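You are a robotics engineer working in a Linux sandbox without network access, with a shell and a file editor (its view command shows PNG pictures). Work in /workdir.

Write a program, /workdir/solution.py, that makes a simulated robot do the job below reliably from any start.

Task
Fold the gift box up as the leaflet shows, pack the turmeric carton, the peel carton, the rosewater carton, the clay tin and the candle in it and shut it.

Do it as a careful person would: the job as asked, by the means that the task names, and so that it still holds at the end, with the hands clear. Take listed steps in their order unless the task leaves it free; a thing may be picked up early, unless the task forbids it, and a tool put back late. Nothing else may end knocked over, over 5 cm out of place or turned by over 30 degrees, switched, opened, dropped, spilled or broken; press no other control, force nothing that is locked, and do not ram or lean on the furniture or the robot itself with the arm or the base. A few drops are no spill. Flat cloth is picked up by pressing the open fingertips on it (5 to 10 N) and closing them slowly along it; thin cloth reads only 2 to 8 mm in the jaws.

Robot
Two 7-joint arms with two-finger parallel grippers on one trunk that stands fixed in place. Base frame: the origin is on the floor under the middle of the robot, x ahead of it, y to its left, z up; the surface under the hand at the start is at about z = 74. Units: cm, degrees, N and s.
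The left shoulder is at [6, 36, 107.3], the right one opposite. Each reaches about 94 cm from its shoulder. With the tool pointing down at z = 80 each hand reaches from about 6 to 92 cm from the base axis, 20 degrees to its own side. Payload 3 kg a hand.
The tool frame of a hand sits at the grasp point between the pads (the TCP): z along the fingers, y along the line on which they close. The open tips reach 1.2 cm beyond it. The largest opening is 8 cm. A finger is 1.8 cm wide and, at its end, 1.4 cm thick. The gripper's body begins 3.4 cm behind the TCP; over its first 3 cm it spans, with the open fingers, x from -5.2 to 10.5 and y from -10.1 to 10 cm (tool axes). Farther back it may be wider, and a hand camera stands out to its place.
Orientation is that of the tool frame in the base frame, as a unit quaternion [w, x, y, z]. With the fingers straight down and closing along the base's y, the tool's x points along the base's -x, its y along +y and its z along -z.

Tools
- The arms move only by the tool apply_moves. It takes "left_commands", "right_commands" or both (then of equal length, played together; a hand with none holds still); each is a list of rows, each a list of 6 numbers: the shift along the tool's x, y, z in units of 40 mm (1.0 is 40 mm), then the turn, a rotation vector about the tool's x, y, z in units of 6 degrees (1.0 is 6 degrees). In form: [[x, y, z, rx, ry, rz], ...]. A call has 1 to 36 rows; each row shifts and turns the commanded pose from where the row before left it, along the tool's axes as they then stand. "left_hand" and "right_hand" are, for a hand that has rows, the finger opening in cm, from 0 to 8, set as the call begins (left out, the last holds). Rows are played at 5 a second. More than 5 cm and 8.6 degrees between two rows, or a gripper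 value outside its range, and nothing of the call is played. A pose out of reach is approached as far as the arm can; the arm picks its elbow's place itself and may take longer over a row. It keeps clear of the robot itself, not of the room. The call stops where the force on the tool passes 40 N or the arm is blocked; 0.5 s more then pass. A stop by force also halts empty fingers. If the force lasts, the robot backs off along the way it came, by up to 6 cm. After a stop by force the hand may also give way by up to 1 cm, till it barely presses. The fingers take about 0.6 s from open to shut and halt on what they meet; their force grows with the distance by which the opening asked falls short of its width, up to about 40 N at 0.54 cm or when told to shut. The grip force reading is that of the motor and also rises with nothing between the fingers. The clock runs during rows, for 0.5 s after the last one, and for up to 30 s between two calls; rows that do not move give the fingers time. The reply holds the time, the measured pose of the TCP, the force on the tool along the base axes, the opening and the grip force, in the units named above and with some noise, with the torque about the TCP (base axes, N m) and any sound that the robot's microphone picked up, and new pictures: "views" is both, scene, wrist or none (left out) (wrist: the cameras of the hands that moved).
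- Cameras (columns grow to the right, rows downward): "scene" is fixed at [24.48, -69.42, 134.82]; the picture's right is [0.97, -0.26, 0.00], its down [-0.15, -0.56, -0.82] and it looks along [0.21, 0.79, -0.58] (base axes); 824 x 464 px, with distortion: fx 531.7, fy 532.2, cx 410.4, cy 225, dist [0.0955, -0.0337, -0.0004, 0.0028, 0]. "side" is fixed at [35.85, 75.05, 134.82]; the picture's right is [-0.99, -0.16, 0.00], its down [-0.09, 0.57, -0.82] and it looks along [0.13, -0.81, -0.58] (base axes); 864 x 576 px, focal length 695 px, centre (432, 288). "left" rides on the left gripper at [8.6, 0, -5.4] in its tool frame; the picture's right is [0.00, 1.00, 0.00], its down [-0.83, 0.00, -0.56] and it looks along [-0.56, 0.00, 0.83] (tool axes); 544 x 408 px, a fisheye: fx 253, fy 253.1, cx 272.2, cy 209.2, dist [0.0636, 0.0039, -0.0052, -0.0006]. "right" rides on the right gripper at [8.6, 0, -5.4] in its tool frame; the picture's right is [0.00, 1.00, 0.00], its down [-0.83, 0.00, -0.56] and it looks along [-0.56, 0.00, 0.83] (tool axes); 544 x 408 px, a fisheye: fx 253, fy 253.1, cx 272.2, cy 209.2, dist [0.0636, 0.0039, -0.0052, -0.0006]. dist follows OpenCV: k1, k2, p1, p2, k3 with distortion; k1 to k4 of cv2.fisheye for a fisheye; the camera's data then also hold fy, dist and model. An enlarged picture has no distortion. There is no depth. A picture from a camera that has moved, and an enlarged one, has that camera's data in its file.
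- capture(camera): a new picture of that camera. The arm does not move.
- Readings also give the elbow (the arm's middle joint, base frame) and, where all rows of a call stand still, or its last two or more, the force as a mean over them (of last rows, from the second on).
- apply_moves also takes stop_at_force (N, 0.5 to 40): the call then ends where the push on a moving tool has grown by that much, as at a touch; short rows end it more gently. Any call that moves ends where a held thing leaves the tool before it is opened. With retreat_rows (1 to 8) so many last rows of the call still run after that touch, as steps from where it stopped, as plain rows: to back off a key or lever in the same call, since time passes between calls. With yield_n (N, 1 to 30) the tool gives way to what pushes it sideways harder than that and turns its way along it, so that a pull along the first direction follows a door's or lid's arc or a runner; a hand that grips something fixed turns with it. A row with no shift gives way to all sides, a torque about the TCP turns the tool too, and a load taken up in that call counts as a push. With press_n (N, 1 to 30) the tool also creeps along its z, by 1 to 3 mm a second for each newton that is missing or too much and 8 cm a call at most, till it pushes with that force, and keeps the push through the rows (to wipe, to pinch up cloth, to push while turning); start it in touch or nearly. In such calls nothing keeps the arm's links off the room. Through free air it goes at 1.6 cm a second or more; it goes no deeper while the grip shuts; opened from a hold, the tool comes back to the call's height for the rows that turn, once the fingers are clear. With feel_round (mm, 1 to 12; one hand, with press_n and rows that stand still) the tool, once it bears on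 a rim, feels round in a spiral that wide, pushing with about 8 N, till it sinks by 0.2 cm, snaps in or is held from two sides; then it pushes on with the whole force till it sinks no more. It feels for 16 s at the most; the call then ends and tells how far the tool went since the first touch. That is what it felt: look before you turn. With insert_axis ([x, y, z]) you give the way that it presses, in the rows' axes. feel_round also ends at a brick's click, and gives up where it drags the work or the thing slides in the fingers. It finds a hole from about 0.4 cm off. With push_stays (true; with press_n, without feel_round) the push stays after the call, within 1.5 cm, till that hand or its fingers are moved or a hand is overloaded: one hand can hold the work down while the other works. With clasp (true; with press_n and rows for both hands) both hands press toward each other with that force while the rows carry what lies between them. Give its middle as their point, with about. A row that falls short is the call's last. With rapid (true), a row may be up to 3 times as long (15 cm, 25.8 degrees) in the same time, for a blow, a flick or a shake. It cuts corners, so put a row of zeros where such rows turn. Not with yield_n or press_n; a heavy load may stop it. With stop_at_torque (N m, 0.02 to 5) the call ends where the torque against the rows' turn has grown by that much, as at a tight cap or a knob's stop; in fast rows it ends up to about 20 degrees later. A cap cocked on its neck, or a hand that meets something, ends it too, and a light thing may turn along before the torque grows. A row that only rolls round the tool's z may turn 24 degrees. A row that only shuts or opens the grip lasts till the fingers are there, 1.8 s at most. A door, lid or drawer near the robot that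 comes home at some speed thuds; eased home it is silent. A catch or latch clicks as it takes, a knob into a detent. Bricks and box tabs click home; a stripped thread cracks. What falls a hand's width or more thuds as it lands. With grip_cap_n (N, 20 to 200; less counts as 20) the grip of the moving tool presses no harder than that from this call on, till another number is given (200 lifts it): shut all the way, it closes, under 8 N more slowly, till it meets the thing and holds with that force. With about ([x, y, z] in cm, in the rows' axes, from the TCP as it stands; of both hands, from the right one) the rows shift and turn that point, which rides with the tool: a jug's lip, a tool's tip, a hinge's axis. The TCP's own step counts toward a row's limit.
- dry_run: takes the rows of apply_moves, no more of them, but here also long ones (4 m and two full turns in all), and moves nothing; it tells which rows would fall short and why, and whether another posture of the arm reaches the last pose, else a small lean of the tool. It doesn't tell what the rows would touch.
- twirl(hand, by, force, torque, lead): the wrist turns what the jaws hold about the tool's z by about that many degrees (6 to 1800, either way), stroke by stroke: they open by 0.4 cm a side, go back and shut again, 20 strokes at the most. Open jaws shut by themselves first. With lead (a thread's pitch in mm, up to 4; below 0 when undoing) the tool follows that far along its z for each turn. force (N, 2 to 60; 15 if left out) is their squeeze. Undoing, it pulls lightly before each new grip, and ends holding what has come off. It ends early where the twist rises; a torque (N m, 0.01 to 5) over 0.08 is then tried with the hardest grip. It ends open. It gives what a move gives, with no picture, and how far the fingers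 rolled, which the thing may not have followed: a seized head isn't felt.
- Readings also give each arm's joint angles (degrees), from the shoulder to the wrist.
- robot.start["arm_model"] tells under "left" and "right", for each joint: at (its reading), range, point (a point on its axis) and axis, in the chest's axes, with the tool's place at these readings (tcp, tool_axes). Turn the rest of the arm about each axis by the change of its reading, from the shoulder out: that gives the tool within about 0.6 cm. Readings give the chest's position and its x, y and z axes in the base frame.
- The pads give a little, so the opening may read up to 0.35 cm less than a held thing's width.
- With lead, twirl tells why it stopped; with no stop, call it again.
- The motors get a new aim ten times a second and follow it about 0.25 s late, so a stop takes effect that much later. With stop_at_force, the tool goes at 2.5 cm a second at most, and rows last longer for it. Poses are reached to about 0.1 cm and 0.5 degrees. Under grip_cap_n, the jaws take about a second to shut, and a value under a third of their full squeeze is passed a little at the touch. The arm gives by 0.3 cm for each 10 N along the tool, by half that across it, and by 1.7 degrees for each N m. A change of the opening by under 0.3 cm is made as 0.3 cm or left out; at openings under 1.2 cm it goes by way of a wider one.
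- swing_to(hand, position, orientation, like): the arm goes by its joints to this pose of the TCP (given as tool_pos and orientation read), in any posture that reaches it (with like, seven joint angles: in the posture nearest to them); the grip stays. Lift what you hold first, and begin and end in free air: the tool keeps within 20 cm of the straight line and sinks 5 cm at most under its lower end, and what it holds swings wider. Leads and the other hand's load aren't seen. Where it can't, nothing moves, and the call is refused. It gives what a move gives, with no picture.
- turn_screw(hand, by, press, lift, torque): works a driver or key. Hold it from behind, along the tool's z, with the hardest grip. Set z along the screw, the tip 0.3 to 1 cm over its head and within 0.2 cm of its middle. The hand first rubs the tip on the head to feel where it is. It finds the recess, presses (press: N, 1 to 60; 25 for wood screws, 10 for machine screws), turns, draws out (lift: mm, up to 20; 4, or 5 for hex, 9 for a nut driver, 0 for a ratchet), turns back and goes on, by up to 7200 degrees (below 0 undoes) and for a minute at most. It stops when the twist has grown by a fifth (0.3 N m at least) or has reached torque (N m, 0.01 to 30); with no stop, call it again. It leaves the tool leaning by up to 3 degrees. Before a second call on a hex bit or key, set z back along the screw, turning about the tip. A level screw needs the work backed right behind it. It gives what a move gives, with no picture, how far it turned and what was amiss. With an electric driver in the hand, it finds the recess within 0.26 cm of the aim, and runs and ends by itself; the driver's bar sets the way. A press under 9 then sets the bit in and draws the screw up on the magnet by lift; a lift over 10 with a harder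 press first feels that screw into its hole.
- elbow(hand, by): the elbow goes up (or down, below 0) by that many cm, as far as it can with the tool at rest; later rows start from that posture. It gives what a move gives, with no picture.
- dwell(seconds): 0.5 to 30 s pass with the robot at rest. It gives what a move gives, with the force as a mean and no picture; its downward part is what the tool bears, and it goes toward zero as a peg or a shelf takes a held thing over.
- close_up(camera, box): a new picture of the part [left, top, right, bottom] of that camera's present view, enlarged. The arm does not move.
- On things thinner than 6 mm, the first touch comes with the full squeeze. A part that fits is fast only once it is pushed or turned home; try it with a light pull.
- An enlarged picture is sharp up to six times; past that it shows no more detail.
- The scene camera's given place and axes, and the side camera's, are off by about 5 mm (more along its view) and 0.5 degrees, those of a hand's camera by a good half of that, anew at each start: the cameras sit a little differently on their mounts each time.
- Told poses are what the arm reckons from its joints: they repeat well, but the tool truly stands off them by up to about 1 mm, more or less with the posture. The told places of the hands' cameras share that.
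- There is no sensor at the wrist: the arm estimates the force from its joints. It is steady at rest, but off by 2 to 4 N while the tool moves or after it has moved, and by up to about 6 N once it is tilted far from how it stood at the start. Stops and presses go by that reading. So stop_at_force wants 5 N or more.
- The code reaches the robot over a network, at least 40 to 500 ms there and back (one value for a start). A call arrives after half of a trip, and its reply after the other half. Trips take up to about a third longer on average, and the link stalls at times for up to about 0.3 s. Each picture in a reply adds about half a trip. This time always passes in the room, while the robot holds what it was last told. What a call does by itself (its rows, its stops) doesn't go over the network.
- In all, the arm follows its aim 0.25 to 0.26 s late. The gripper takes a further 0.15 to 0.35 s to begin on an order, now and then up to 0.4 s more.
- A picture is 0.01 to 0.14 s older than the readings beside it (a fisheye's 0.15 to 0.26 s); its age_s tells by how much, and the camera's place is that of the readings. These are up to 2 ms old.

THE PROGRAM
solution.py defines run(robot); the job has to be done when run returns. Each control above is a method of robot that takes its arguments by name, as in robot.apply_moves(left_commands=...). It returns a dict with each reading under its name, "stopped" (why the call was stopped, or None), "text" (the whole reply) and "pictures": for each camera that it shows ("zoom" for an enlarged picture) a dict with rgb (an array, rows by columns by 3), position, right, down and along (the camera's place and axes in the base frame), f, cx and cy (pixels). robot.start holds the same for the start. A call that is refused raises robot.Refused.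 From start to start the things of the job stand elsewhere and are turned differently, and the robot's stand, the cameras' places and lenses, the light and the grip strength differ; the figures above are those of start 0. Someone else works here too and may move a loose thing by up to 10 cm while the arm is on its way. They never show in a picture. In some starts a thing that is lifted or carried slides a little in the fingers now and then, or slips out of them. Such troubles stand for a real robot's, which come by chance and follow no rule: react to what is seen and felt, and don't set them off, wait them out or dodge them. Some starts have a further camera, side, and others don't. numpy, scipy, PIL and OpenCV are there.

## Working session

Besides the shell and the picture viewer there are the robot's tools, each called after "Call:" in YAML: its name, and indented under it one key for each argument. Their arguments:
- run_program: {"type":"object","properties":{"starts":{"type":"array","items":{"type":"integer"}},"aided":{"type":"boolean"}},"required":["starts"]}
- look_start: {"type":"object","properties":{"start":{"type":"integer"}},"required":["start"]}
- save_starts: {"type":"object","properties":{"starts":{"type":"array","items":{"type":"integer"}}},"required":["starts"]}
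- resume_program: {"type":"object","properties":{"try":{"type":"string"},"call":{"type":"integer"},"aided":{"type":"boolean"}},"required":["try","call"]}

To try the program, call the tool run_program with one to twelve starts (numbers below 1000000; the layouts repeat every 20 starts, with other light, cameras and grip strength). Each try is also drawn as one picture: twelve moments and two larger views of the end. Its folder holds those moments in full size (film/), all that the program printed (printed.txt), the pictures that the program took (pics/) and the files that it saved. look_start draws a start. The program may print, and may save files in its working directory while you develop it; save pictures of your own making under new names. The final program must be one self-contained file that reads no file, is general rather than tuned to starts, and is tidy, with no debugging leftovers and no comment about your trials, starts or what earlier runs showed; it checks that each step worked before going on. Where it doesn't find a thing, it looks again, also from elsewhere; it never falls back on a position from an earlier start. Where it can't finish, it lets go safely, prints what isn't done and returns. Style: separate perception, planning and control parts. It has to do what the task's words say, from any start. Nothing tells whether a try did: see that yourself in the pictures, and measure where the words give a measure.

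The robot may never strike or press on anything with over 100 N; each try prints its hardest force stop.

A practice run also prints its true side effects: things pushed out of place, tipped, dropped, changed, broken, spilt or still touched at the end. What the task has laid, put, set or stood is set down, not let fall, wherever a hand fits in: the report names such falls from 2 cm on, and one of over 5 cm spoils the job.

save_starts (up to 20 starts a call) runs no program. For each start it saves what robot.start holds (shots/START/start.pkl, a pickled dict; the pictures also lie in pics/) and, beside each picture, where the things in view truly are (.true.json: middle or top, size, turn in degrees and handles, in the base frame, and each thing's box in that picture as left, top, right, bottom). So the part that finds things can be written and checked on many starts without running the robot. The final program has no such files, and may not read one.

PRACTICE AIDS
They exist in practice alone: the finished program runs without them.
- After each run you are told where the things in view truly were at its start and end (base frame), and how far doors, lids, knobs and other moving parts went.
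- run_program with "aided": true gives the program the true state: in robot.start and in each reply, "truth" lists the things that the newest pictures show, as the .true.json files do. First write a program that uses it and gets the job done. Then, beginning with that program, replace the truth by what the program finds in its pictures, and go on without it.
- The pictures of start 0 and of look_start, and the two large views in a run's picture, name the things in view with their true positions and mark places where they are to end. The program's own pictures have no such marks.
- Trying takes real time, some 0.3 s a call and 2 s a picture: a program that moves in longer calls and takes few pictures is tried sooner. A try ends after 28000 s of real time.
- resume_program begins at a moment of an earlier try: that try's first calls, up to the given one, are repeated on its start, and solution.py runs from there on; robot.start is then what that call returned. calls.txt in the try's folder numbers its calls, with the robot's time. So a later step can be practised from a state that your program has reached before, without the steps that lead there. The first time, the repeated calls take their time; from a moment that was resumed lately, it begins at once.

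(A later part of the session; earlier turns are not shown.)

```bash
cd /workdir && cat src/a_head.py src/c_plan.py
```

```text
"""Fold a die-cut gift box, pack five things into it and shut it.

Lengths are in cm, angles in degrees, forces in N. The box frame has its origin
on the table under the middle of the box's floor, u toward the lid, v to the
left of that and z up. A side s is +1 for the left and -1 for the right.
"""
import contextlib
import math
import re
from collections import namedtuple

import cv2
import numpy as np
from scipy import ndimage
from scipy.optimize import least_squares
from scipy.spatial.transform import Rotation

# ======================================================================= geometry

TABLE_Z = 74.0
HAND = {1: "left", -1: "right"}
U, V, UP = np.eye(3)


class Failed(Exception):
    """A step did not work."""


def sin(deg):
    return math.sin(math.radians(deg))


def cos(deg):
    return math.cos(math.radians(deg))


def wrap(deg, period=360):
    return (deg + period / 2) % period - period / 2


def unit(vector):
    vector = np.asarray(vector, float)
    return vector / np.linalg.norm(vector)


def turn(axis, deg):
    """Rotation matrix about an axis."""
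    return cv2.Rodrigues(unit(axis) * math.radians(deg))[0]


def rotation_vector(R):
    return np.degrees(Rotation.from_matrix(R).as_rotvec())


def axes(z, x):
    """Orientation with this z axis and the x axis nearest to x."""
    z = unit(z)
    x = unit(x - z * (x @ z))
    return np.column_stack([x, np.cross(z, x), z])


def lean(toward, deg):
    """Direction of fingers that point down while the wrist leans toward a side."""
    return -UP * cos(deg) - unit(toward) * sin(deg)


class Frame:
    """A place and heading on the table."""

    def __init__(self, x, y, heading, z=TABLE_Z):
        self.x, self.y, self.heading = x, y, wrap(heading)
        self.origin = np.array([x, y, z], float)
        self.R = turn(UP, heading)

    def world(self, points):
        return self.origin + np.asarray(points, float) @ self.R.T

    def local(self, points):
        return (np.asarray(points, float) - self.origin) @ self.R

    def offset(self, other):
        """How far and by how many degrees another frame stands off this one."""
        return math.hypot(other.x - self.x, other.y - self.y), abs(wrap(other.heading - self.heading))

    def tool(self, point, fingers, closing, camera, spot=(0, 0, 1.2)):
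        """Tool pose that puts a spot of the hand at a point of this frame.

        The fingers point along `fingers` and close along `closing`, the hand's
        camera stands on the side `camera`. The spot is measured from the TCP
        toward the camera, along `closing` and along the fingers.
        """
        z = unit(fingers)
        y = unit(closing - z * (closing @ z))
        x = np.cross(y, z)
        if x @ camera < 0:
            x = -x
        tcp = np.asarray(point, float) - spot[0] * x - spot[1] * y - spot[2] * z
        return self.world(tcp), axes(self.R @ z, self.R @ x)


# The blank. Each panel: name, parent, a point of its crease, the direction in
# which it lies from the crease when flat, and its outline (u, v) when flat.
CARD = 0.3
HALF_U, HALF_V = 7.4, 8.15
SIDE_HEIGHT, EAR_U = 4.82, 7.06
BACK_HEIGHT, LID_LENGTH, FLAP_LENGTH = 4.8, 13.78, 4.0
WING_V, WING_WIDTH = 7.7, 4.05


def both_sides(half):
    return half + [(u, -v) for u, v in reversed(half)]


def side_panels(s):
    def on_side(outline):
        return [(u, s * v) for u, v in outline]

    name = HAND[s]
    return [
        (f"{name} side", "floor", (0, s * HALF_V), s * V,
         on_side([(-7.06, 8.15), (7.06, 8.15), (7.06, 12.97), (-7.06, 12.97)])),
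        (f"{name} front ear", f"{name} side", (-EAR_U, 0), -U,
         on_side([(-7.06, 8.5), (-7.06, 12.77), (-11.0, 12.77), (-13.06, 11.77), (-13.06, 8.5)])),
        (f"{name} back ear", f"{name} side", (EAR_U, 0), U,
         on_side([(7.06, 8.5), (7.06, 12.77), (10.55, 12.77), (12.58, 11.77), (12.58, 8.5)])),
        (f"{name} wing", "lid", (0, s * WING_V), s * V,
         on_side([(12.7, 7.7), (13.2, 8.8), (14.0, 9.7), (15.1, 10.55), (17.2, 11.75), (23.8, 11.75), (25.3, 7.7)])),
    ]


PANELS = [
    ("floor", None, None, None, both_sides([(-7.4, 8.15), (7.4, 8.15)])),
    ("front wall", "floor", (-7.4, 0), -U, both_sides([(-12.26, 8.2), (-7.4, 8.2)])),
    ("wall top", "front wall", (-12.26, 0), -U, both_sides([(-12.85, 7.9), (-12.26, 7.9)])),
    ("inner wall", "wall top", (-12.85, 0), -U,
     both_sides([(-17.45, 2.8), (-17.77, 3.1), (-17.77, 6.0), (-17.45, 6.3), (-17.45, 7.6), (-12.85, 7.9)])),
    ("back wall", "floor", (7.4, 0), U, both_sides([(7.4, 8.2), (12.2, 8.2)])),
    ("lid", "back wall", (12.2, 0), U, both_sides([(12.2, 7.8), (25.98, 7.8)])),
    ("flap", "lid", (25.98, 0), U, both_sides([(25.98, 7.3), (30.0, 6.1)])),
] + side_panels(1) + side_panels(-1)

# The things to pack, in their order. A slot is the place (u, v) in the box and
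# the heading there of the thing's long side; the fingers close across that.
Thing = namedtuple("Thing", "name length width height round hue saturation slot")
THINGS = [
    Thing("turmeric carton", 5.4, 3.6, 1.8, False, (12, 34.5), (0.45, 1), (-2.75, 3.05, 0)),
    Thing("peel carton", 5.0, 3.4, 1.8, False, (72, 140), (0.2, 1), (3.3, 3.05, 0)),
    Thing("rosewater carton", 6.2, 2.4, 1.8, False, (315, 368), (0.14, 0.62), (0.6, -3.0, 90)),
    Thing("clay tin", 4.2, 4.2, 1.7, True, (0, 360), (0, 0.17), (-3.35, -2.9, 0)),
    Thing("candle", 3.7, 3.7, 1.6, True, (250, 305), (0.25, 1), (4.3, -2.9, 0)),
]


# ======================================================================= planning
# A pose is a pair of TCP position and orientation matrix; a path is a list of poses.

BASE = Frame(0, 0, 0)
FOLDING_PLACE = Frame(40, -1.5, -6)  # both hands reach all round the flat blank
LID_PLACE = Frame(35, -1, -6)  # the far end of the lid is within reach
CLOSING_PLACE = Frame(45, 2, -18)  # the left hand can brace while the right one shuts
ELBOWS_OUT = 65  # keeps the forearms apart while both hands work on the box
CRAMPED = 33.5  # nearer than this to its shoulder, a hand reaches the table only if it leans
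GRIP_HEIGHT = 0.65  # of the fingertips above a thing's foot, so that the palm clears the walls


def shifted(pose, shift):
    return pose[0] + shift, pose[1]


def backed_off(pose, distance):
    return shifted(pose, -distance * pose[1][:, 2])


def turned(pose, about, axis, deg):
    R = turn(axis, deg)
    return about + R @ (pose[0] - about), R @ pose[1]


def between(a, b, step):
    """Evenly spaced points from a (left out) to b."""
    a, b = np.array(a, float), np.array(b, float)
    return list(np.linspace(a, b, max(1, math.ceil(np.linalg.norm(b - a) / step)) + 1)[1:])


def hand_boxes(opening):
    """The hand as boxes (x, y, z from and to) in the tool frame."""
    half = opening / 2
    return np.array([
        [-1.9, 1.9, -10.1, 10.1, -8, -3.4], [-4.2, 4.2, -10.1, 10.1, -15, -8], [-5, 5, -5, 5, -30, -15],
        [-5.2, -1.9, -1.6, 1.6, -8.2, -4.6], [7.6, 11, -1.3, 1.3, -8.4, -5], [2, 8, -0.5, 0.5, -9.8, -6.8],
        [-0.9, 0.9, half, half + 1.4, -0.6, 1.2], [-0.9, 0.9, -half - 1.4, -half, -0.6, 1.2],
        [-1.1, 1.1, half, half + 2.6, -3.4, -0.6], [-1.1, 1.1, -half - 2.6, -half, -3.4, -0.6]])


def clearance(pose, boxes, points):
    """Least distance between boxes that ride on the tool and points."""
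    local = (points - pose[0]) @ pose[1]
    gaps = np.maximum(np.maximum(boxes[:, ::2] - local[:, None], local[:, None] - boxes[:, 1::2]), 0)
    return math.sqrt((gaps**2).sum(2).min(initial=1e4))


def wrist_heading(s, R):
    """Where the hand's camera stands: 0 toward the robot, 90 outward, 180 away from it."""
    x = Rotation.align_vectors([-UP], [R[:, 2]])[0].apply(R[:, 0])
    return wrap(math.degrees(math.atan2(s * x[1], -x[0])) - 90) + 90


def camera_side(s, heading):
    return np.array([-cos(heading), s * sin(heading), 0])


def blend(s, first, last, share):
    """Orientation between two others, turning the way that the wrist can."""
    heading = wrist_heading(s, first) * (1 - share) + wrist_heading(s, last) * share
    fingers = first[:, 2] * (1 - share) + last[:, 2] * share
    return Rotation.align_vectors([unit(fingers)], [-UP])[0].as_matrix() @ axes(-UP, camera_side(s, heading))


def route(s, start, goal, boxes, obstacles, lowest=9):
    """Path that goes up, across at the least height that clears the obstacles, and down."""
    twist = abs(wrist_heading(s, start[1]) - wrist_heading(s, goal[1]))
    count = max(1, math.ceil(twist / 8), math.ceil(np.linalg.norm(goal[0][:2] - start[0][:2]) / 4))
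    shares = np.linspace(0, 1, count + 1)
    orientations = [start[1]] + [blend(s, start[1], goal[1], share) for share in shares[1:-1]] + [goal[1]]
    for height in np.arange(lowest, 30, 2.5):
        ends = [np.array([*pose[0][:2], max(pose[0][2], TABLE_Z + height)]) for pose in (start, goal)]
        across = [(ends[0] + (ends[1] - ends[0]) * share, R) for share, R in zip(shares, orientations)]
        if all(clearance(pose, boxes, obstacles) > 1.0 for pose in across):
            break
    return across + [goal]


def posture(swivel, heading):
    """Rough joint angles of an arm whose elbow is swung outward by an angle, for a heading of its wrist."""
    if swivel == 0:
        return [22, -10, 0, 147, 0, 45, 20 - heading]
    return [-80, swivel, 105, 148, -swivel, 20 + 0.65 * swivel, 18 + 0.9 * swivel - heading]


def viewpoint(s, x, y, height, heading=90, tilt=0):
    """Pose from which a hand's camera looks down and toward the fingers' side."""
    camera = camera_side(s, heading)
    return BASE.tool((x, y, height), lean(camera, tilt), np.cross(camera, UP), camera, (0, 0, 0))


def box_viewpoint(box, s, u=4):
    x, y, _ = box.world((u, 0, 0))
    return viewpoint(s, x, y + s * 16, 23, tilt=12)


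# ---- moving the blank and the things


def blank_way(box, goal, most=180, gain=1.0):
    """Frames that take the flat blank toward a goal, turning it about its middle by at most so much."""
    middle, twist = np.array([6.0, 0, 0]), wrap(goal.heading - box.heading)
    shift = goal.world(middle) - box.world(middle) - (2 * U if abs(twist) > most else 0)
    twist = np.clip(twist, -most, most)
    shares = np.linspace(0, gain, math.ceil(max(abs(twist) / 6, np.linalg.norm(shift) / 2)) + 2)
    return [Frame(*(box.world(middle) + shift * share - turn(UP, box.heading + twist * share) @ middle)[:2],
                  box.heading + twist * share) for share in shares]


def drag_paths(way, depth=0.1):
    """The shut fingers of both hands press on the blank, 26 cm apart, and take it along a way."""
    heading = way[0].heading + wrap(way[-1].heading - way[0].heading) / 2
    spots = {s: (4.5 - 2 * cos(heading) + math.copysign(13, s * sin(heading)), 0, CARD - depth) for s in HAND}
    return {s: [BASE.tool(BASE.local(frame.world(spots[s])), lean(s * V, 12), U, s * V) for frame in way] for s in HAND}


def drag_standby(s, pose):
    """Above a pose of the drag and toward the hand's own side, as far as its shoulder leaves room."""
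    x, y, _ = pose[0]
    return shifted(pose, 7 * UP + s * V * max(0, min(x - 27, 20) - s * y))


def work_area(blank, box):
    """Points of the table that the blank and the hands will need."""
    def patch(frame, us, vs):
        return frame.world([(u, v, 0) for u in np.arange(*us) for v in np.arange(*vs)])

    swept = [frame.world(blank.flat) for frame in blank_way(box, FOLDING_PLACE)]
    return np.vstack(swept + [patch(FOLDING_PLACE, (-20, 32), (-15, 15.5)), patch(LID_PLACE, (-9, 34), (-13, 13.5)),
                              patch(CLOSING_PLACE, (-9, 6), (-10, 10.5)), patch(CLOSING_PLACE, (6, 28), (-16, 16.5))])


def parking_place(eyes, thing, grip):
    """The nearest roomy spot of bare table outside the work area, on the thing's own side."""
    place, obstacles, x, y = eyes.things[thing], eyes.obstacles(thing), Eyes.GRID[..., 0], Eyes.GRID[..., 1]
    work = Eyes.distances(work_area(eyes.blank, eyes.box))
    edge = ndimage.distance_transform_edt(eyes.bare | (Eyes.distances(thing_corners(thing, place)) < 2.5))
    neighbour = Eyes.distances(np.vstack([thing_corners(*entry) for entry in eyes.things.items() if entry[0] != thing]))
    allowed = (x >= 28) & (x <= 64) & (shoulder_distance(x, y) > CRAMPED + 1) & (y * side_of(place) > -4)
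    radius = thing.width / 2 if thing.round else math.hypot(thing.length, thing.width) / 2
    for room in (1, 0.8, 0.6):
        spots = Eyes.GRID[allowed & (work >= radius + 1.5 + room) & (edge >= 4.5 * room) & (neighbour >= 7.5 * room)]
        for spot in sorted(spots, key=lambda spot: np.linalg.norm(spot - place.origin)):
            if clearance(shifted(grip, spot - place.origin), hand_boxes(8), obstacles) > room:
                return Frame(*spot[:2], place.heading)
    raise Failed(f"there is no free place for the {thing.name}")


def side_of(place):
    return 1 if place.y > 0 else -1


def shoulder_distance(x, y):
    return np.hypot(x - 6, np.abs(y) - 36)


def grip_poses(place, heading, tilt=0):
    """Poses that close the fingers across a heading of a frame, with the camera on either side."""
    along, across, _ = turn(UP, heading).T
    return [place.tool((0, 0, GRIP_HEIGHT), lean(along, tilt), across, way * along) for way in (1, -1)]


def best_grip(s, thing, place, obstacles, parking=False):
    """The roomiest way to take a thing: its pose, the width gripped and the room that the hand has.

    For parking, a carton may also be taken by its ends, and the hand may lean away from the shoulder.
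    """
    widths = dict.fromkeys(range(0, 180, 15) if thing.round else [0], thing.width)
    if parking and not thing.round:
        widths[90] = thing.length
    rated = []
    for heading, width in widths.items():
        for tilt in (0, 15, -15, 28, -28) if parking else [0]:
            for pose in grip_poses(place, heading, tilt):
                twist = abs(wrist_heading(s, pose[1]) - 50)
                room = clearance(pose, hand_boxes(width + 1.4), obstacles)
                cramp = max(0, CRAMPED + 1 - shoulder_distance(*backed_off(pose, 21)[0][:2]))
                rating = min(room, 1.5) - twist / 300 - 0.2 * (width - thing.width) - abs(tilt) / 100 - 0.15 * cramp
                if twist < 125:
                    rated.append((rating, pose, width, room))
    return max(rated, key=lambda entry: entry[0])[1:]


def slot_of(box, thing):
    u, v, heading = thing.slot
    return Frame(*box.world((u, v, 0))[:2], box.heading + heading, TABLE_Z + CARD)


def slot_grip(s, slot):
    """The hand's pose at a slot, with its camera away from the lid."""
    return min(grip_poses(slot, 0), key=lambda pose: abs(wrist_heading(s, pose[1]) - 45))


# ---- folding


def finger_press(box, s, u, v, depth):
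    """One finger of the open hand, leaning outward, presses on the flat card."""
    return box.tool((u, v, CARD - depth), lean(s * V, 15) - U * sin(5.5), -U, s * V, (0.9, -5.35, 1.2))


def fist_press(box, s, u, v, depth):
    """The shut fingers press on the flat card."""
    return box.tool((u, v, CARD - depth), lean(s * V, 10), U, s * V)


class Flap:
    """A side or a wing: a panel that lies flat, with its crease along u, and is folded inward."""

    OPENING = 6.5

    def __init__(self, box, s, u, v, width):
        self.box, self.out, self.width = box, s * V, width
        self.crease = np.array([u, s * v, 0.0])

    def pad(self, reach, z, angle=0):
        """The pad of the outer finger at a distance from the crease."""
        tilt = math.degrees(0.33 / self.OPENING) + 8 * max(0, angle - 28) / 26
        return self.box.tool(self.crease + self.out * reach + UP * z, lean(self.out, tilt), self.out, -U,
                             (0, self.OPENING / 2, 1.2))

    def approach(self):
        """Down to the table beside the free edge, and in against that edge."""
        beside = self.width + 0.5
        return ([self.pad(beside, z) for z in (0.7, 0.3, 0.1, -0.05)]
                + [self.pad(*spot) for spot in between((beside, -0.05), (self.width - 0.3, -0.05), 0.13)])

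    def stroke(self, top):
        """The pad drags the edge up by friction."""
        return [self.pad((self.width - np.interp(a, [0, 6, 25, 55], [0.3, 0.6, 0.6, 0.4])) * cos(a),
                         (self.width - 0.25) * sin(a), a) for a in np.arange(2, top + 0.1, 2)]

    def release(self, top):
        """Level off the edge, so that it isn't dragged down again."""
        z, beside = (self.width - 0.25) * sin(top), self.width + 0.6
        spots = between(((self.width - 0.7) * cos(top), z), (beside, z), 0.5) + [(beside, z)] * 2
        return [self.pad(*spot) for spot in spots]

    def knuckle(self, reach, z):
        """The inner face of the shut fingers at a distance from the crease."""
        return self.box.tool(self.crease + self.out * reach + UP * z, lean(self.out, 10), U, self.out, (-0.9, 0, 1.2))

    def pushed_to(self, angle):
        radius = self.width - 1.15
        return self.knuckle(radius * cos(angle) + 0.15 * sin(angle),
                            0.15 + radius * sin(angle) - 0.15 * cos(angle) + 0.3 * np.clip((angle - 150) / 30, 0, 1))

    def scoop(self):
        """Under the lifted edge and up to the upright."""
        return [self.knuckle(self.width * cos(a) + 0.15 * sin(a) - 0.25, max(0.6, self.width * sin(a) - 0.9))
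                for a in np.arange(20, 75, 7)]


def ear_pose(box, s, end, angle, wall=84, height=2.5):
    """The fingers astride an ear (end -1: front, +1: back) of a side that stands at the angle wall."""
    rise, inward = s * V * cos(wall) + UP * sin(wall), -s * V * sin(wall) + UP * cos(wall)
    along, across = end * U * cos(angle) + inward * sin(angle), inward * cos(angle) - end * U * sin(angle)
    point = np.array([end * EAR_U, s * HALF_V, CARD / 2]) + rise * height + along * (4.5 if end < 0 else 4.1)
    return box.tool(point, -rise, across, -along)


def side_grip(box, s, angle, height):
    """The fingers astride a side, near its back end."""
    rise, inward = s * V * cos(angle) + UP * sin(angle), -s * V * sin(angle) + UP * cos(angle)
    return box.tool(np.array([4.3, s * HALF_V, CARD / 2]) + rise * height, -rise * cos(20) - U * sin(20), inward, U)


def front_grip(box, s, height):
    """The fingers astride the finished front wall."""
    return box.tool((-7.1, s * 1.0, height), lean(s * V, 18), U, s * V)


class FrontWall:
    """Poses for rolling the front wall over the ears; x and z count from its crease."""

    OPENING = 4.2

    def __init__(self, box, s):
        self.box, self.s = box, s

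    @staticmethod
    def along(angle):
        return np.array([-cos(angle), sin(angle)])

    def contact(self, wall, bend, tilt):
        """Where a leaning fingertip bears on the inner wall, which stands at bend to the front wall."""
        angle = wall + bend
        knee = 4.86 * self.along(wall) + 0.15 * self.along(angle - 90)
        if angle < 90 - tilt:
            return knee + 5.5 * self.along(angle) - 1.3 * self.along(90 - tilt)
        return knee + 4.2 * self.along(angle) + (0, np.interp(angle, [160, 180], [0, 0.35]))

    def pose(self, x, z, tilt, along):
        return self.box.tool((x - HALF_U, self.s * 4.0, CARD / 2 + z), lean(-U, tilt), U, self.s * V, (0, along, 1.2))

    def pad(self, x, z):
        """The trailing pad of the open hand, as a ramp under the free edge."""
        return self.pose(x + 0.1, z, 24, -4)

    def lift(self, wall):
        return self.pad(*self.contact(wall, 0, 24))

    def push(self, x, z, opening=OPENING):
        """The back of the leading finger at a point."""
        return self.pose(x, z, 15, opening / 2 + 1.35)

    def roll(self, wall, bend, gap=0):
        return self.push(*(self.contact(wall, bend, 15) + gap * self.along(max(0, wall + bend - 90))))

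    def clamp(self, z, opening, tilt=0):
        """The pad of the trailing finger on the wall's outside."""
        return self.pose(-0.15, z, tilt, -opening / 2)

    def top(self, height):
        """The shut fingers over the wall's top."""
        return self.pose(0.4, 5.0 + height, 0, 0)


class Lid:
    """Poses on the chain of back wall, lid and flap, whose creases stand at back, lid and flap degrees."""

    def __init__(self, box, s, v):
        self.box, self.s, self.v = box, s, s * v

    @staticmethod
    def along(angle):
        return np.array([cos(angle), sin(angle)])

    @staticmethod
    def outward(angle):
        return np.array([sin(angle), -cos(angle)])

    def creases(self, back, lid):
        """Where the lid's and the flap's creases lie, as (u, z)."""
        first = np.array([HALF_U, CARD / 2]) + BACK_HEIGHT * self.along(back)
        return first, first + LID_LENGTH * self.along(back + lid)

    def rear_pad(self, point, tilt):
        """The tip of the open hand's far pad at (u, z), the wrist leaning toward the lid's side."""
        return self.box.tool((point[0], self.v, point[1]), lean(U, tilt), U, self.s * V, (0, 4, 1.2))

    def behind(self, edge, tilt, depth):
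        """The far pad reaches this deep past an edge."""
        return self.rear_pad(edge - depth * np.array([sin(tilt), cos(tilt)]), tilt)

    def lift_by_flap(self, back, lid):
        angle = back + lid
        tilt = np.interp(angle, [10, 58, 85, 102], [16, 32, 25, 0])
        crease = self.creases(back, lid)[1] + 0.15 * self.outward(angle)
        if angle < 90 - tilt:
            return self.behind(crease + 3.92 * self.along(angle), tilt, np.interp(angle, [5, 58], [1.9, 1.1]))
        return self.rear_pad(crease + np.interp(angle, [58, 100], [2.8, 1.5]) * self.along(angle), tilt)

    def flap_grip(self, back, lid, flap, opening=0.0):
        """The fingers astride the flap; while they are open, the far pad bears on it."""
        angle = back + lid + flap
        point = self.creases(back, lid)[1] + 1.5 * self.along(angle) - max(0, opening / 2 - 0.15) * self.outward(angle)
        down = lean(U, 90 - angle)
        return self.box.tool((point[0], self.v, point[1]), down * cos(15) - self.s * V * sin(15),
                             np.cross(down, V), self.s * V)

    def on_lid(self, back, lid, radius, tilt):
        angle = back + lid
        return self.rear_pad(self.creases(back, lid)[0] + radius * self.along(angle) + 0.15 * self.outward(angle), tilt)

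    def swing(self, back, lid):
        """The far pad pushes the lid over from behind."""
        angle = back + lid
        tilt = np.interp(angle, [95, 125, 150], [22, 10, 0])
        if angle < 90 - tilt:
            return self.behind(self.creases(back, lid)[1] + 0.15 * self.outward(angle), tilt, 1.3)
        return self.on_lid(back, lid, np.interp(angle, [68, 100, 125], [12.48, 11.5, 9.5]), tilt)

    def tuck(self, back, angle, flap):
        """The far pad holds the lid at an angle to the table while the near one bends the flap in."""
        first, second = self.creases(back, angle - back)
        near = second + 2.3 * self.along(angle + flap) + 0.15 * self.outward(angle + flap)
        face = first + 0.15 * self.outward(angle)
        depth = (near - face) @ self.outward(angle)
        far = face + ((near - face) @ self.along(angle) - math.sqrt(64 - depth**2)) * self.along(angle)
        return self.rear_pad(far, math.degrees(math.asin((near[1] - far[1]) / 8)))


def brace_pose(box, s, depth):
    """One finger, leaning well outward, presses on the top edge of a side."""
    return box.tool((-4.5, s * 8.3, 5.0 - depth), lean(s * V, 28) + U * sin(12), U * cos(5) - s * V * sin(5), s * V,
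                    (-0.5, 4, 1.2))
```

```bash
cd /workdir && cat src/d_arms.py
```

```text
# ======================================================================== control

SLIPPED = "the held thing left the tool"


class Arms:
    """Plays paths on the two arms and keeps their readings."""

    def __init__(self, robot):
        self.robot, self.reading = robot, robot.start
        self.aim = {s: self.pose(s) for s in HAND}
        self.load = None  # the thing that is being carried
        self.clicks = 0

    def pose(self, s):
        w, x, y, z = self.reading[HAND[s] + "_orientation"]
        return np.array(self.reading[HAND[s] + "_tool_pos"], float), Rotation.from_quat([x, y, z, w]).as_matrix()

    def opening(self, s):
        return self.reading[HAND[s] + "_opening"]

    def give(self, s):
        """How far the tool has given way from its aim."""
        return self.pose(s)[0] - self.aim[s][0]

    def divide(self, paths, step, twist):
        """Cut the hands' paths into equally many rows that are no longer than step and twist."""
        rows = {s: [self.aim[s]] for s in paths}
        for k in range(max(map(len, paths.values()))):
            legs = {}
            for s, path in paths.items():
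                (start, first), (end, last) = rows[s][-1], path[min(k, len(path) - 1)]
                legs[s] = start, end - start, first, rotation_vector(first.T @ last)
            count = max(math.ceil(max(np.linalg.norm(shift) / step, np.linalg.norm(spin) / twist, 1) - 1e-6)
                        for _, shift, _, spin in legs.values())
            for s, (start, shift, first, spin) in legs.items():
                rows[s] += [(start + shift * share, first @ cv2.Rodrigues(np.radians(spin * share))[0])
                            for share in np.arange(1, count + 1) / count]
        return {s: poses[1:] for s, poses in rows.items()}

    def play(self, poses, **options):
        """Send one call; returns what went wrong in it, if anything."""
        for s in poses:
            rows = zip([self.aim[s]] + poses[s], poses[s])
            options[HAND[s] + "_commands"] = [
                [*((b[0] - a[0]) @ a[1] / 4).tolist(), *(rotation_vector(a[1].T @ b[1]) / 6).tolist()] for a, b in rows]
            self.aim[s] = poses[s][-1]
        self.reading = self.robot.apply_moves(**options)
        self.clicks += self.reading["text"].count("click")
        stopped, short = self.reading["stopped"], re.search("out of reach.*", self.reading["text"])
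        for s in HAND if stopped else poses if short else ():
            self.aim[s] = self.pose(s)
        return stopped or short and short[0]

    def move_both(self, paths, openings=(), step=3.0, twist=7.0, rest=0, feeling=False, **options):
        """Play paths together. A stop is a failure, unless feeling for it; then it is returned."""
        poses = {s: rows + [rows[-1]] * rest for s, rows in self.divide(paths, step, twist).items()}
        fingers = {HAND[s] + "_hand": float(np.clip(opening, 0, 8)) for s, opening in dict(openings).items()}
        while any(poses.values()):
            held = {s: [self.aim[s]] for s in HAND}
            trouble = self.play({s: rows[:36] for s, rows in poses.items()}, **fingers, **options)
            if trouble and SLIPPED in trouble and not self.load:  # card that slides between the fingers
                row = int(re.search(r"row (\d+)", trouble)[1]) if "row" in trouble else 1
                poses = self.divide({**held, **{s: rows[row - 1:] for s, rows in poses.items()}}, step, twist)
            elif trouble and not feeling:
                raise Failed(f"a move was cut short ({trouble})")
            elif trouble:
                return trouble
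            else:
                poses = {s: rows[36:] for s, rows in poses.items()}
            fingers = {}
        return None

    def move(self, s, path, opening=None, **options):
        return self.move_both({s: path}, {} if opening is None else {s: opening}, **options)

    def grip(self, s, force=200):
        """Shut the fingers where they are; returns the width of what they hold."""
        self.move(s, [self.aim[s]], 0, rest=6, grip_cap_n=force)
        return self.opening(s)

    def swivel(self, s, angle):
        """Swing the elbow outward by an angle from the upright; the hand must be in free air."""
        position, R = self.aim[s]
        like, joints = posture(angle, wrist_heading(s, R)), self.reading[HAND[s] + "_joint angles"]
        if abs(joints[2] - like[2]) < 25 and (angle == 0 or abs(joints[1] - like[1]) < 6):
            return
        if position[2] < TABLE_Z + 21:
            position = np.array([*position[:2], TABLE_Z + 23])
            self.move(s, [(position, R)])
        with contextlib.suppress(self.robot.Refused):
            self.reading = self.robot.swing_to(hand=HAND[s], position=position.tolist(), like=like,
                                               orientation=np.roll(Rotation.from_matrix(R).as_quat(), 1).tolist())

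    def wait(self, seconds):
        self.reading = self.robot.dwell(seconds=seconds)
```

```bash
cd /workdir && cat src/b_see.py
```

```text
# ===================================================================== perception


def white_balanced(rgb):
    """Take the camera's colour cast out, with the blue table as the reference."""
    red, green, blue = np.moveaxis(cv2.blur(rgb, (5, 5)), 2, 0)
    table = (blue > 1.12 * red) & (green > 1.03 * red) & (blue > 1.03 * green) & (blue > 40)
    if table.mean() < 0.03:
        return rgb
    gain = np.array([0.71, 0.85, 1.0]) / np.median(rgb[table], 0)
    return rgb * np.clip(gain / gain[1], 0.8, 1.25).astype(np.float32)


class View:
    """A picture of a hand camera, with what is known of the camera's place."""

    def __init__(self, hand, picture, mount_error):
        self.hand = hand
        self.told_position = np.array(picture["position"], float)
        self.told_axes = np.array([picture["right"], picture["down"], picture["along"]], float)
        self.focal = np.array([picture["f"], picture["fy"]])
        self.centre = np.array([picture["cx"], picture["cy"]])
        self.distortion = [*picture["dist"][::-1], 1]
        self.mount(mount_error)
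        rgb = white_balanced(picture["rgb"].astype(np.float32))
        self.yellow = (rgb[..., 0] + rgb[..., 1]) / 2 - rgb[..., 2]
        self.hsv = cv2.cvtColor(cv2.GaussianBlur(rgb, (0, 0), 0.7) / 255, cv2.COLOR_RGB2HSV)
        self.card = self.colour((34.5, 58), (0.5, 1))
        self.table = self.colour((185, 235), (0.17, 0.7))

    def colour(self, hues, saturations):
        hue, saturation, value = np.moveaxis(self.hsv, 2, 0)
        return (((hue - hues[0]) % 360 <= hues[1] - hues[0]) & (value > 0.07)
                & (saturation >= saturations[0]) & (saturation <= saturations[1]))

    def mount(self, error):
        """Take in the camera's shift and turn on its mount, in its own axes."""
        self.position = self.told_position + error[:3] @ self.told_axes
        self.axes = cv2.Rodrigues(np.radians(error[3:]))[0] @ self.told_axes

    def project(self, points):
        ray = (points - self.position) @ self.axes.T
        radius = np.hypot(ray[..., 0], ray[..., 1]) + 1e-9
        angle = np.arctan2(radius, ray[..., 2])
        bent = angle * np.polyval(self.distortion, np.minimum(angle, 1.4) ** 2)
        return self.centre + self.focal * ray[..., :2] * (bent / radius)[..., None]

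    def ground(self, pixel, z):
        """Where the ray of a pixel meets the height z, or None if it runs too flat."""
        offset = (pixel - self.centre) / self.focal
        bent = angle = np.linalg.norm(offset) + 1e-9
        for _ in range(5):
            angle = bent / np.polyval(self.distortion, angle**2)
        ray = np.array([*(offset / bent * math.sin(angle)), math.cos(angle)]) @ self.axes
        return self.position + ray * (z - self.position[2]) / ray[2] if ray[2] < -0.3 else None

    @staticmethod
    def sample(layer, pixels):
        """Values of a picture-sized array at pixels, zero outside of it."""
        values = ndimage.map_coordinates(layer.astype(np.float32), pixels.reshape(-1, 2).T[::-1], order=1)
        return values.reshape(pixels.shape[:-1])


class Blank:
    """Jointed model of the box. A state maps x, y, heading and each crease to its value."""

    CREASES = [panel[0] for panel in PANELS[1:]]

    def __init__(self, spacing=0.45, face_spacing=1.6):
        points, tangents, self.rings, self.spans = [], [], [], {}
        for name, _, _, _, outline in PANELS:
            first, corners = len(points), np.array(outline, np.float32)
            ring, along = [], []
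            for a, b in zip(corners, np.roll(corners, -1, 0)):
                count = max(1, round(np.linalg.norm(b - a) / spacing))
                ring += [a] + [a + (b - a) * (k + 0.5) / count for k in range(count)]
                along += [(0, 0)] + [unit(b - a)] * count
            for z in (0, CARD):
                self.rings.append(np.arange(len(ring)) + len(points))
                points += [(*p, z) for p in ring]
                tangents += [(*t, 0) for t in along]
            us, vs = (np.arange(low + face_spacing / 2, high, face_spacing)
                      for low, high in zip(corners.min(0), corners.max(0)))
            face = [(u, v, CARD / 2) for u in us for v in vs
                    if cv2.pointPolygonTest(corners, (float(u), float(v)), False) > 0]
            points += face
            tangents += [(0, 0, 0)] * len(face)
            self.spans[name] = slice(first, len(points))
        self.flat, self.tangents = np.array(points, float), np.array(tangents, float)
        self.on_edge = self.tangents.any(1)
        self.on_face = self.flat[:, 2] == CARD / 2

    @classmethod
    def flat_state(cls, frame):
        return {"x": frame.x, "y": frame.y, "heading": frame.heading, **dict.fromkeys(cls.CREASES, 0.0)}

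    def points(self, state, flat=None):
        """The model's points in the base frame."""
        flat = self.flat if flat is None else flat
        result = np.empty_like(flat)
        placed = {"floor": (turn(UP, state["heading"]), np.array([state["x"], state["y"], TABLE_Z]))}
        for name, parent, crease, outward, _ in PANELS[1:]:
            R, shift = placed[parent]
            fold, pivot = turn((outward[1], -outward[0], 0), state[name]), np.array([*crease, CARD / 2])
            placed[name] = R @ fold, shift + R @ (pivot - fold @ pivot)
        for name, (R, shift) in placed.items():
            result[self.spans[name]] = flat[self.spans[name]] @ R.T + shift
        return result

    def cover(self, view, pixels, scale=1):
        """Mask of where the model stands in a view."""
        mask = np.zeros(np.array(view.card.shape) * scale, np.uint8)
        fixed = np.round(((pixels + 0.5) * scale - 0.5) * 16).astype(np.int32)
        for low, high in zip(self.rings[::2], self.rings[1::2]):
            rim = np.stack([fixed[low], fixed[high], np.roll(fixed[high], 1, 0), np.roll(fixed[low], 1, 0)], 1)
            for quad in rim:
                cv2.fillConvexPoly(mask, quad, 1, shift=4)
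            cv2.fillPoly(mask, [fixed[high]], 1, shift=4)
        return mask

    def outline(self, view, state):
        """Model points on the silhouette: their numbers, pixels and outward normals."""
        pixels = view.project(self.points(state))
        along = view.project(self.points(state, self.flat + 0.1 * self.tangents)) - pixels
        length = np.linalg.norm(along, axis=1)
        normals = along[:, ::-1] * (1, -1) / np.maximum(length, 1e-9)[:, None]
        mask = self.cover(view, pixels, 3)

        def covered(reaches):
            rays = pixels[:, None] + normals[:, None] * reaches[:, None]
            return view.sample(mask, (rays + 0.5) * 3 - 0.5).max(1) > 0.5

        ahead, behind = covered(np.array([0.6, 2, 3.5])), covered(np.array([-0.6, -2, -3.5]))
        normals[ahead] *= -1
        inside = np.all((pixels > 3) & (pixels < np.array(view.card.shape[::-1]) - 4), 1)
        keep = np.flatnonzero((ahead != behind) & inside & self.on_edge & (length > 0.08))
        return keep, pixels[keep], normals[keep]

    def misfit(self, views, state):
        """Share of the silhouette that the pictures contradict."""
        wrong, seen = 0, 1
        for view in views:
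            mask = self.cover(view, view.project(self.points(state)))
            stray, _ = ndimage.label(view.card & (cv2.dilate(mask, np.ones((3, 3))) == 0))
            at_box, at_table = (stray[cv2.dilate(area, np.ones((5, 5))) > 0] for area in (mask, np.uint8(view.table)))
            wrong += np.sum(np.isin(stray, np.intersect1d(at_box, at_table)) & (stray > 0))  # not the leaflet's print
            wrong += np.sum(view.table & (cv2.erode(mask, np.ones((5, 5))) > 0))
            seen += np.sum(view.card & (mask > 0))
        return wrong / seen if seen > 500 else np.inf

    def likely_places(self, views, state, xs, ys, headings, count):
        """The states, among these places of the box, that cover most card and least table."""
        shape = self.points({**state, "x": 0, "y": 0, "heading": 0})[self.on_face][::3]
        shifts = np.array([(x, y, 0) for x in xs for y in ys], float)
        found = []
        for heading in headings:
            points = shape @ turn(UP, heading).T + shifts[:, None]
            score = sum(view.sample(view.card * 1.0 - view.table, view.project(points)).sum(1) for view in views)
            x, y, _ = shifts[score.argmax()]
            found.append((score.max(), {**state, "x": x, "y": y, "heading": heading}))
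        return [place for _, place in sorted(found, key=lambda entry: -entry[0])[:count]]


def find_edges(view, pixels, normals, reach):
    """How far along each normal the card gives way to the table (nan where it doesn't)."""
    steps = np.arange(-reach - 3, reach + 3.1, 0.5)
    rays = pixels[:, None] + normals[:, None] * steps[:, None]
    yellow, card, table = (view.sample(layer, rays) for layer in (view.yellow, view.card, view.table))
    middle = (yellow[:, :-12] + yellow[:, 12:]) / 2
    before, after = yellow[:, 6:-6], yellow[:, 7:-5]
    crossing = (before >= middle) & (after < middle) & (card[:, :-12] > 0.6) & (table[:, 12:] > 0.6)
    place = steps[6:-6] + 0.5 * (before - middle) / np.maximum(before - after, 1e-6)
    place = np.where(crossing, place, np.inf)
    nearest = np.take_along_axis(place, np.abs(place).argmin(1)[:, None], 1)[:, 0]
    return np.where(np.isfinite(nearest), nearest, np.nan)


class Fitter:
    """Fits the box, and if asked the cameras' mounts, to its silhouettes on the table."""

    MOUNT_SPREAD = np.array([0.3, 0.3, 0.3, 0.35, 0.35, 0.35])
    PIXEL_SPREAD = 1.5

    def __init__(self):
        self.blank = Blank()
        self.mounts = {hand: np.zeros(6) for hand in HAND.values()}

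    def fit(self, views, state, spread, reaches=(14, 8, 4, 3, 2), calibrate=False):
        """Refine the values of a state that spread names, each known to about that much."""
        names = list(spread)
        hands = list(self.mounts) if calibrate else []
        start = np.concatenate([[state[name] for name in names]] + [np.zeros(6) for _ in hands])
        trust = 1.0 / np.concatenate([list(spread.values())] + [self.MOUNT_SPREAD for _ in hands]) ** 2

        def adopt(values):
            for k, hand in enumerate(hands):
                self.mounts[hand] = values[len(names) + 6 * k:][:6]
            for view in views:
                view.mount(self.mounts[view.hand])
            return {**state, **dict(zip(names, values))}

        def errors(values, matches):
            points = self.blank.points(adopt(values))
            return np.concatenate([((view.project(points[numbers]) - edges) * normals).sum(1)
                                   for view, numbers, edges, normals in matches])

        values = start
        for reach in reaches:
            matches = []
            for view in views:
                numbers, pixels, normals = self.blank.outline(view, adopt(values))
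                gap = find_edges(view, pixels, normals, reach)
                found = np.isfinite(gap)
                matches.append((view, numbers[found], (pixels + normals * gap[:, None])[found], normals[found]))
            error = errors(values, matches)
            slope = np.column_stack([(errors(values + 0.01 * e, matches) - error) / 0.01
                                     for e in np.eye(len(values))])
            step = np.zeros(len(values))
            for _ in range(4):
                weight = 1 / (1 + ((error + slope @ step) / (0.3 * reach)) ** 2) / self.PIXEL_SPREAD**2
                step = -np.linalg.solve(slope.T @ (slope * weight[:, None]) + np.diag(trust),
                                        slope.T @ (error * weight) + (values - start) * trust)
            values = values + step
        return adopt(values)


def thing_corners(thing, frame, top_only=False):
    """Points whose convex hull is the thing, standing at a frame."""
    if thing.round:
        ring = [(cos(a) * thing.width / 2, sin(a) * thing.width / 2) for a in range(0, 360, 15)]
    else:
        ring = [(a * thing.length / 2, b * thing.width / 2) for a in (-1, -0.5, 0, 0.5, 1) for b in (-1, 0, 1)]
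    return frame.world([(u, v, z) for u, v in ring for z in (0, thing.height)[top_only:]])


def locate_thing(view, thing, base=TABLE_Z):
    """Frame of a thing that lies flat at the height base, or None if the view doesn't show it so."""
    directions = np.array([(cos(a), sin(a)) for a in range(0, 360, 15)]).T
    white = thing.saturation[0] == 0  # its shaded wall hardly differs from the table
    mask = view.colour(thing.hue, thing.saturation).astype(np.uint8)
    mask = cv2.morphologyEx(cv2.morphologyEx(mask, cv2.MORPH_OPEN, np.ones((3, 3))), cv2.MORPH_CLOSE, np.ones((3, 3)))
    count, labels, stats, centres = cv2.connectedComponentsWithStats(mask)
    found = []
    for label in range(1, count):
        area = stats[label, cv2.CC_STAT_AREA]
        middle = view.ground(centres[label], base + 0.7 * thing.height) if area > 60 else None
        if middle is None:
            continue
        expected = cv2.contourArea(cv2.convexHull(
            view.project(thing_corners(thing, Frame(*middle[:2], 0, base))).astype(np.float32)))
        if not 0.4 < area / expected < 1.8:
            continue
        blob = (labels == label).astype(np.uint8)
        around = cv2.dilate(blob, np.ones((13, 13))) > cv2.dilate(blob, np.ones((7, 7)))
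        if np.mean((view.table | view.card)[around]) < 0.4:
            continue
        if white:
            value = view.hsv[..., 2]
            blob &= value > 0.72 * np.percentile(value[blob > 0], 85)
        extent = (np.argwhere(blob)[:, ::-1] @ directions).max(0)

        def errors(place):
            error = (view.project(thing_corners(thing, Frame(*place, base), white)) @ directions).max(0) - extent
            return error - np.clip(error.mean(), -0.5, 2)  # blurred edges shrink the blob all round

        fit = min((least_squares(errors, [*middle[:2], heading], loss="soft_l1", x_scale=[1, 1, 20], max_nfev=15)
                   for heading in ([0] if thing.round else [0, 60, 120])), key=lambda result: result.cost)
        misfit = np.abs(fit.fun).mean() / math.sqrt(expected)
        if misfit < 0.05:
            found.append((misfit, Frame(*fit.x, base)))
    return min(found, key=lambda entry: entry[0])[1] if found else None


class Eyes:
    """What the hand cameras have shown of the box, the things and the table."""

    GRID = np.stack([*np.meshgrid(np.arange(18.0, 90), np.arange(-55.0, 56), indexing="ij"),
                     np.full((72, 111), TABLE_Z)], -1)
    PLACE_SPREAD = {"x": 2, "y": 2, "heading": 5}
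    GOOD_FIT, POOR_FIT = 0.02, 0.08

    def __init__(self, robot):
        self.robot = robot
        self.fitter = Fitter()
        self.blank = self.fitter.blank
        self.state = None
        self.things = {}
        self.bare = np.zeros(self.GRID.shape[:2], bool)
        self.stand = np.zeros((0, 3))

    @property
    def box(self):
        return Frame(self.state["x"], self.state["y"], self.state["heading"])

    def view(self, s):
        hand = HAND[s]
        return View(hand, self.robot.capture(camera=hand)["pictures"][hand], self.fitter.mounts[hand])

    def best_fit(self, views, states, spread):
        fits = [self.fitter.fit(views, state, spread) for state in states]
        return min(((self.blank.misfit(views, state), state) for state in fits), key=lambda entry: entry[0])

    def find_blank(self, views):
        """Find the flat blank anywhere on the table and calibrate the cameras on it; tells whether it did."""
        places = self.blank.likely_places(views[:2], Blank.flat_state(Frame(0, 0, 0)), np.arange(26, 70, 2),
                                          np.arange(-30, 31, 2), np.arange(-180, 180, 8), 8)
        _, state = self.best_fit(views[:2], places, self.PLACE_SPREAD)
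        state = self.fitter.fit(views, state, self.PLACE_SPREAD, (8, 4, 3, 2, 2, 2), calibrate=True)
        self.state = state if self.blank.misfit(views, state) < self.GOOD_FIT else None
        return self.state is not None

    def expect(self, frame):
        """Take note that the box, with what is in it, has been moved to a frame."""
        for thing, place in self.things.items():
            if self.in_box(place.origin):
                x, y, z = frame.world(self.box.local(place.origin))
                self.things[thing] = Frame(x, y, place.heading + frame.heading - self.box.heading, z)
        self.state.update(x=frame.x, y=frame.y, heading=frame.heading)

    def loose_creases(self):
        """The creases that have been folded, each with how far it may have crept."""
        return {name: 4 for name in Blank.CREASES if abs(self.state[name]) > 5}

    def follow_box(self, views, shapes=({},)):
        """Update the box. Shapes lists likely angles of the creases that may have changed, best first."""
        spread = {**self.PLACE_SPREAD, **self.loose_creases(), **{name: 25 for shape in shapes for name in shape}}
        states = [{**self.state, **shape} for shape in shapes]
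        misfit, state = self.best_fit(views, states[:1], spread)
        if misfit > self.GOOD_FIT / 5:
            misfit, state = self.best_fit(views, [state] + states[1:], spread)
        if misfit > self.GOOD_FIT:
            near = np.arange(-13, 13.1, 1.3)
            places = [place for old in states for place in self.blank.likely_places(
                views, old, old["x"] + near, old["y"] + near, old["heading"] + np.arange(-42, 43, 6), 2)]
            misfit, state = self.best_fit(views, [state] + places, spread)
        if misfit > self.POOR_FIT:
            raise Failed("the box does not look as it should")
        self.expect(Frame(state["x"], state["y"], state["heading"]))
        self.state = state

    def box_stayed(self, view):
        """Whether a close view shows the box where it is thought to be."""
        state = self.fitter.fit([view], self.state, {"x": 1, "y": 1, "heading": 2, **self.loose_creases()}, (12, 6, 3))
        seen = Frame(state["x"], state["y"], state["heading"])
        shift, twist = self.box.offset(seen)
        return self.blank.misfit([view], state) < self.POOR_FIT and shift < 0.6 and twist < 2

    def in_box(self, point):
        return np.all(np.abs(self.box.local(point)[:2]) < (HALF_U, HALF_V))

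    def sighting(self, views, thing):
        """A thing's place from the nearest of the views that show it, or None."""
        found = []
        for view in views:
            place = locate_thing(view, thing)
            if place and self.in_box(place.origin):
                place = locate_thing(view, thing, TABLE_Z + CARD)
            if place:
                found.append((np.linalg.norm(place.origin - view.position), place))
        return min(found, key=lambda entry: entry[0])[1] if found else None

    def find_thing(self, views, thing):
        """Update a thing's place; tells whether the views showed it."""
        place = self.sighting(views, thing)
        if place:
            self.things[thing] = place
        return place is not None

    def follow_things(self, views):
        """Take note of things that have been pushed about on the table."""
        for thing, last in self.things.items():
            place = self.sighting(views, thing)
            if place and 2 < last.offset(place)[0] < 14 and not self.in_box(place.origin):
                self.things[thing] = place

    def map_table(self, views):
        """Note where the table is bare, and take what stands at its far end for a leaning board."""
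        for view in views:
            self.bare |= view.sample(view.table, view.project(self.GRID)) > 0.5
        loose = np.vstack([self.blank.points(self.state)] + [thing_corners(*entry) for entry in self.things.items()])
        top = ndimage.binary_closing(self.bare | (self.distances(loose) < 1.2), iterations=2, border_value=1)
        taken = ~top & (self.GRID[..., 0] > 64)
        height = 1.55 * ndimage.distance_transform_edt(taken)
        self.stand = (self.GRID + height[..., None] * UP)[taken & (height < 28)]

    @classmethod
    def distances(cls, points):
        """For each cell of the grid, how far it lies from the nearest of these points, seen from above."""
        free = np.ones(cls.GRID.shape[:2], bool)
        cells = np.clip(np.round(points[:, :2] - cls.GRID[0, 0, :2]).astype(int), 0, np.array(free.shape) - 1)
        free[cells[:, 0], cells[:, 1]] = False
        return ndimage.distance_transform_edt(free)

    def obstacles(self, without=None):
        """Points on everything known to stand on the table."""
        points = [self.stand] + [thing_corners(*entry) for entry in self.things.items() if entry[0] != without]
        if self.state:
            box = self.blank.points(self.state)
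            points.append(box[box[:, 2] > TABLE_Z + 0.5][::2])
        return np.vstack(points)
```

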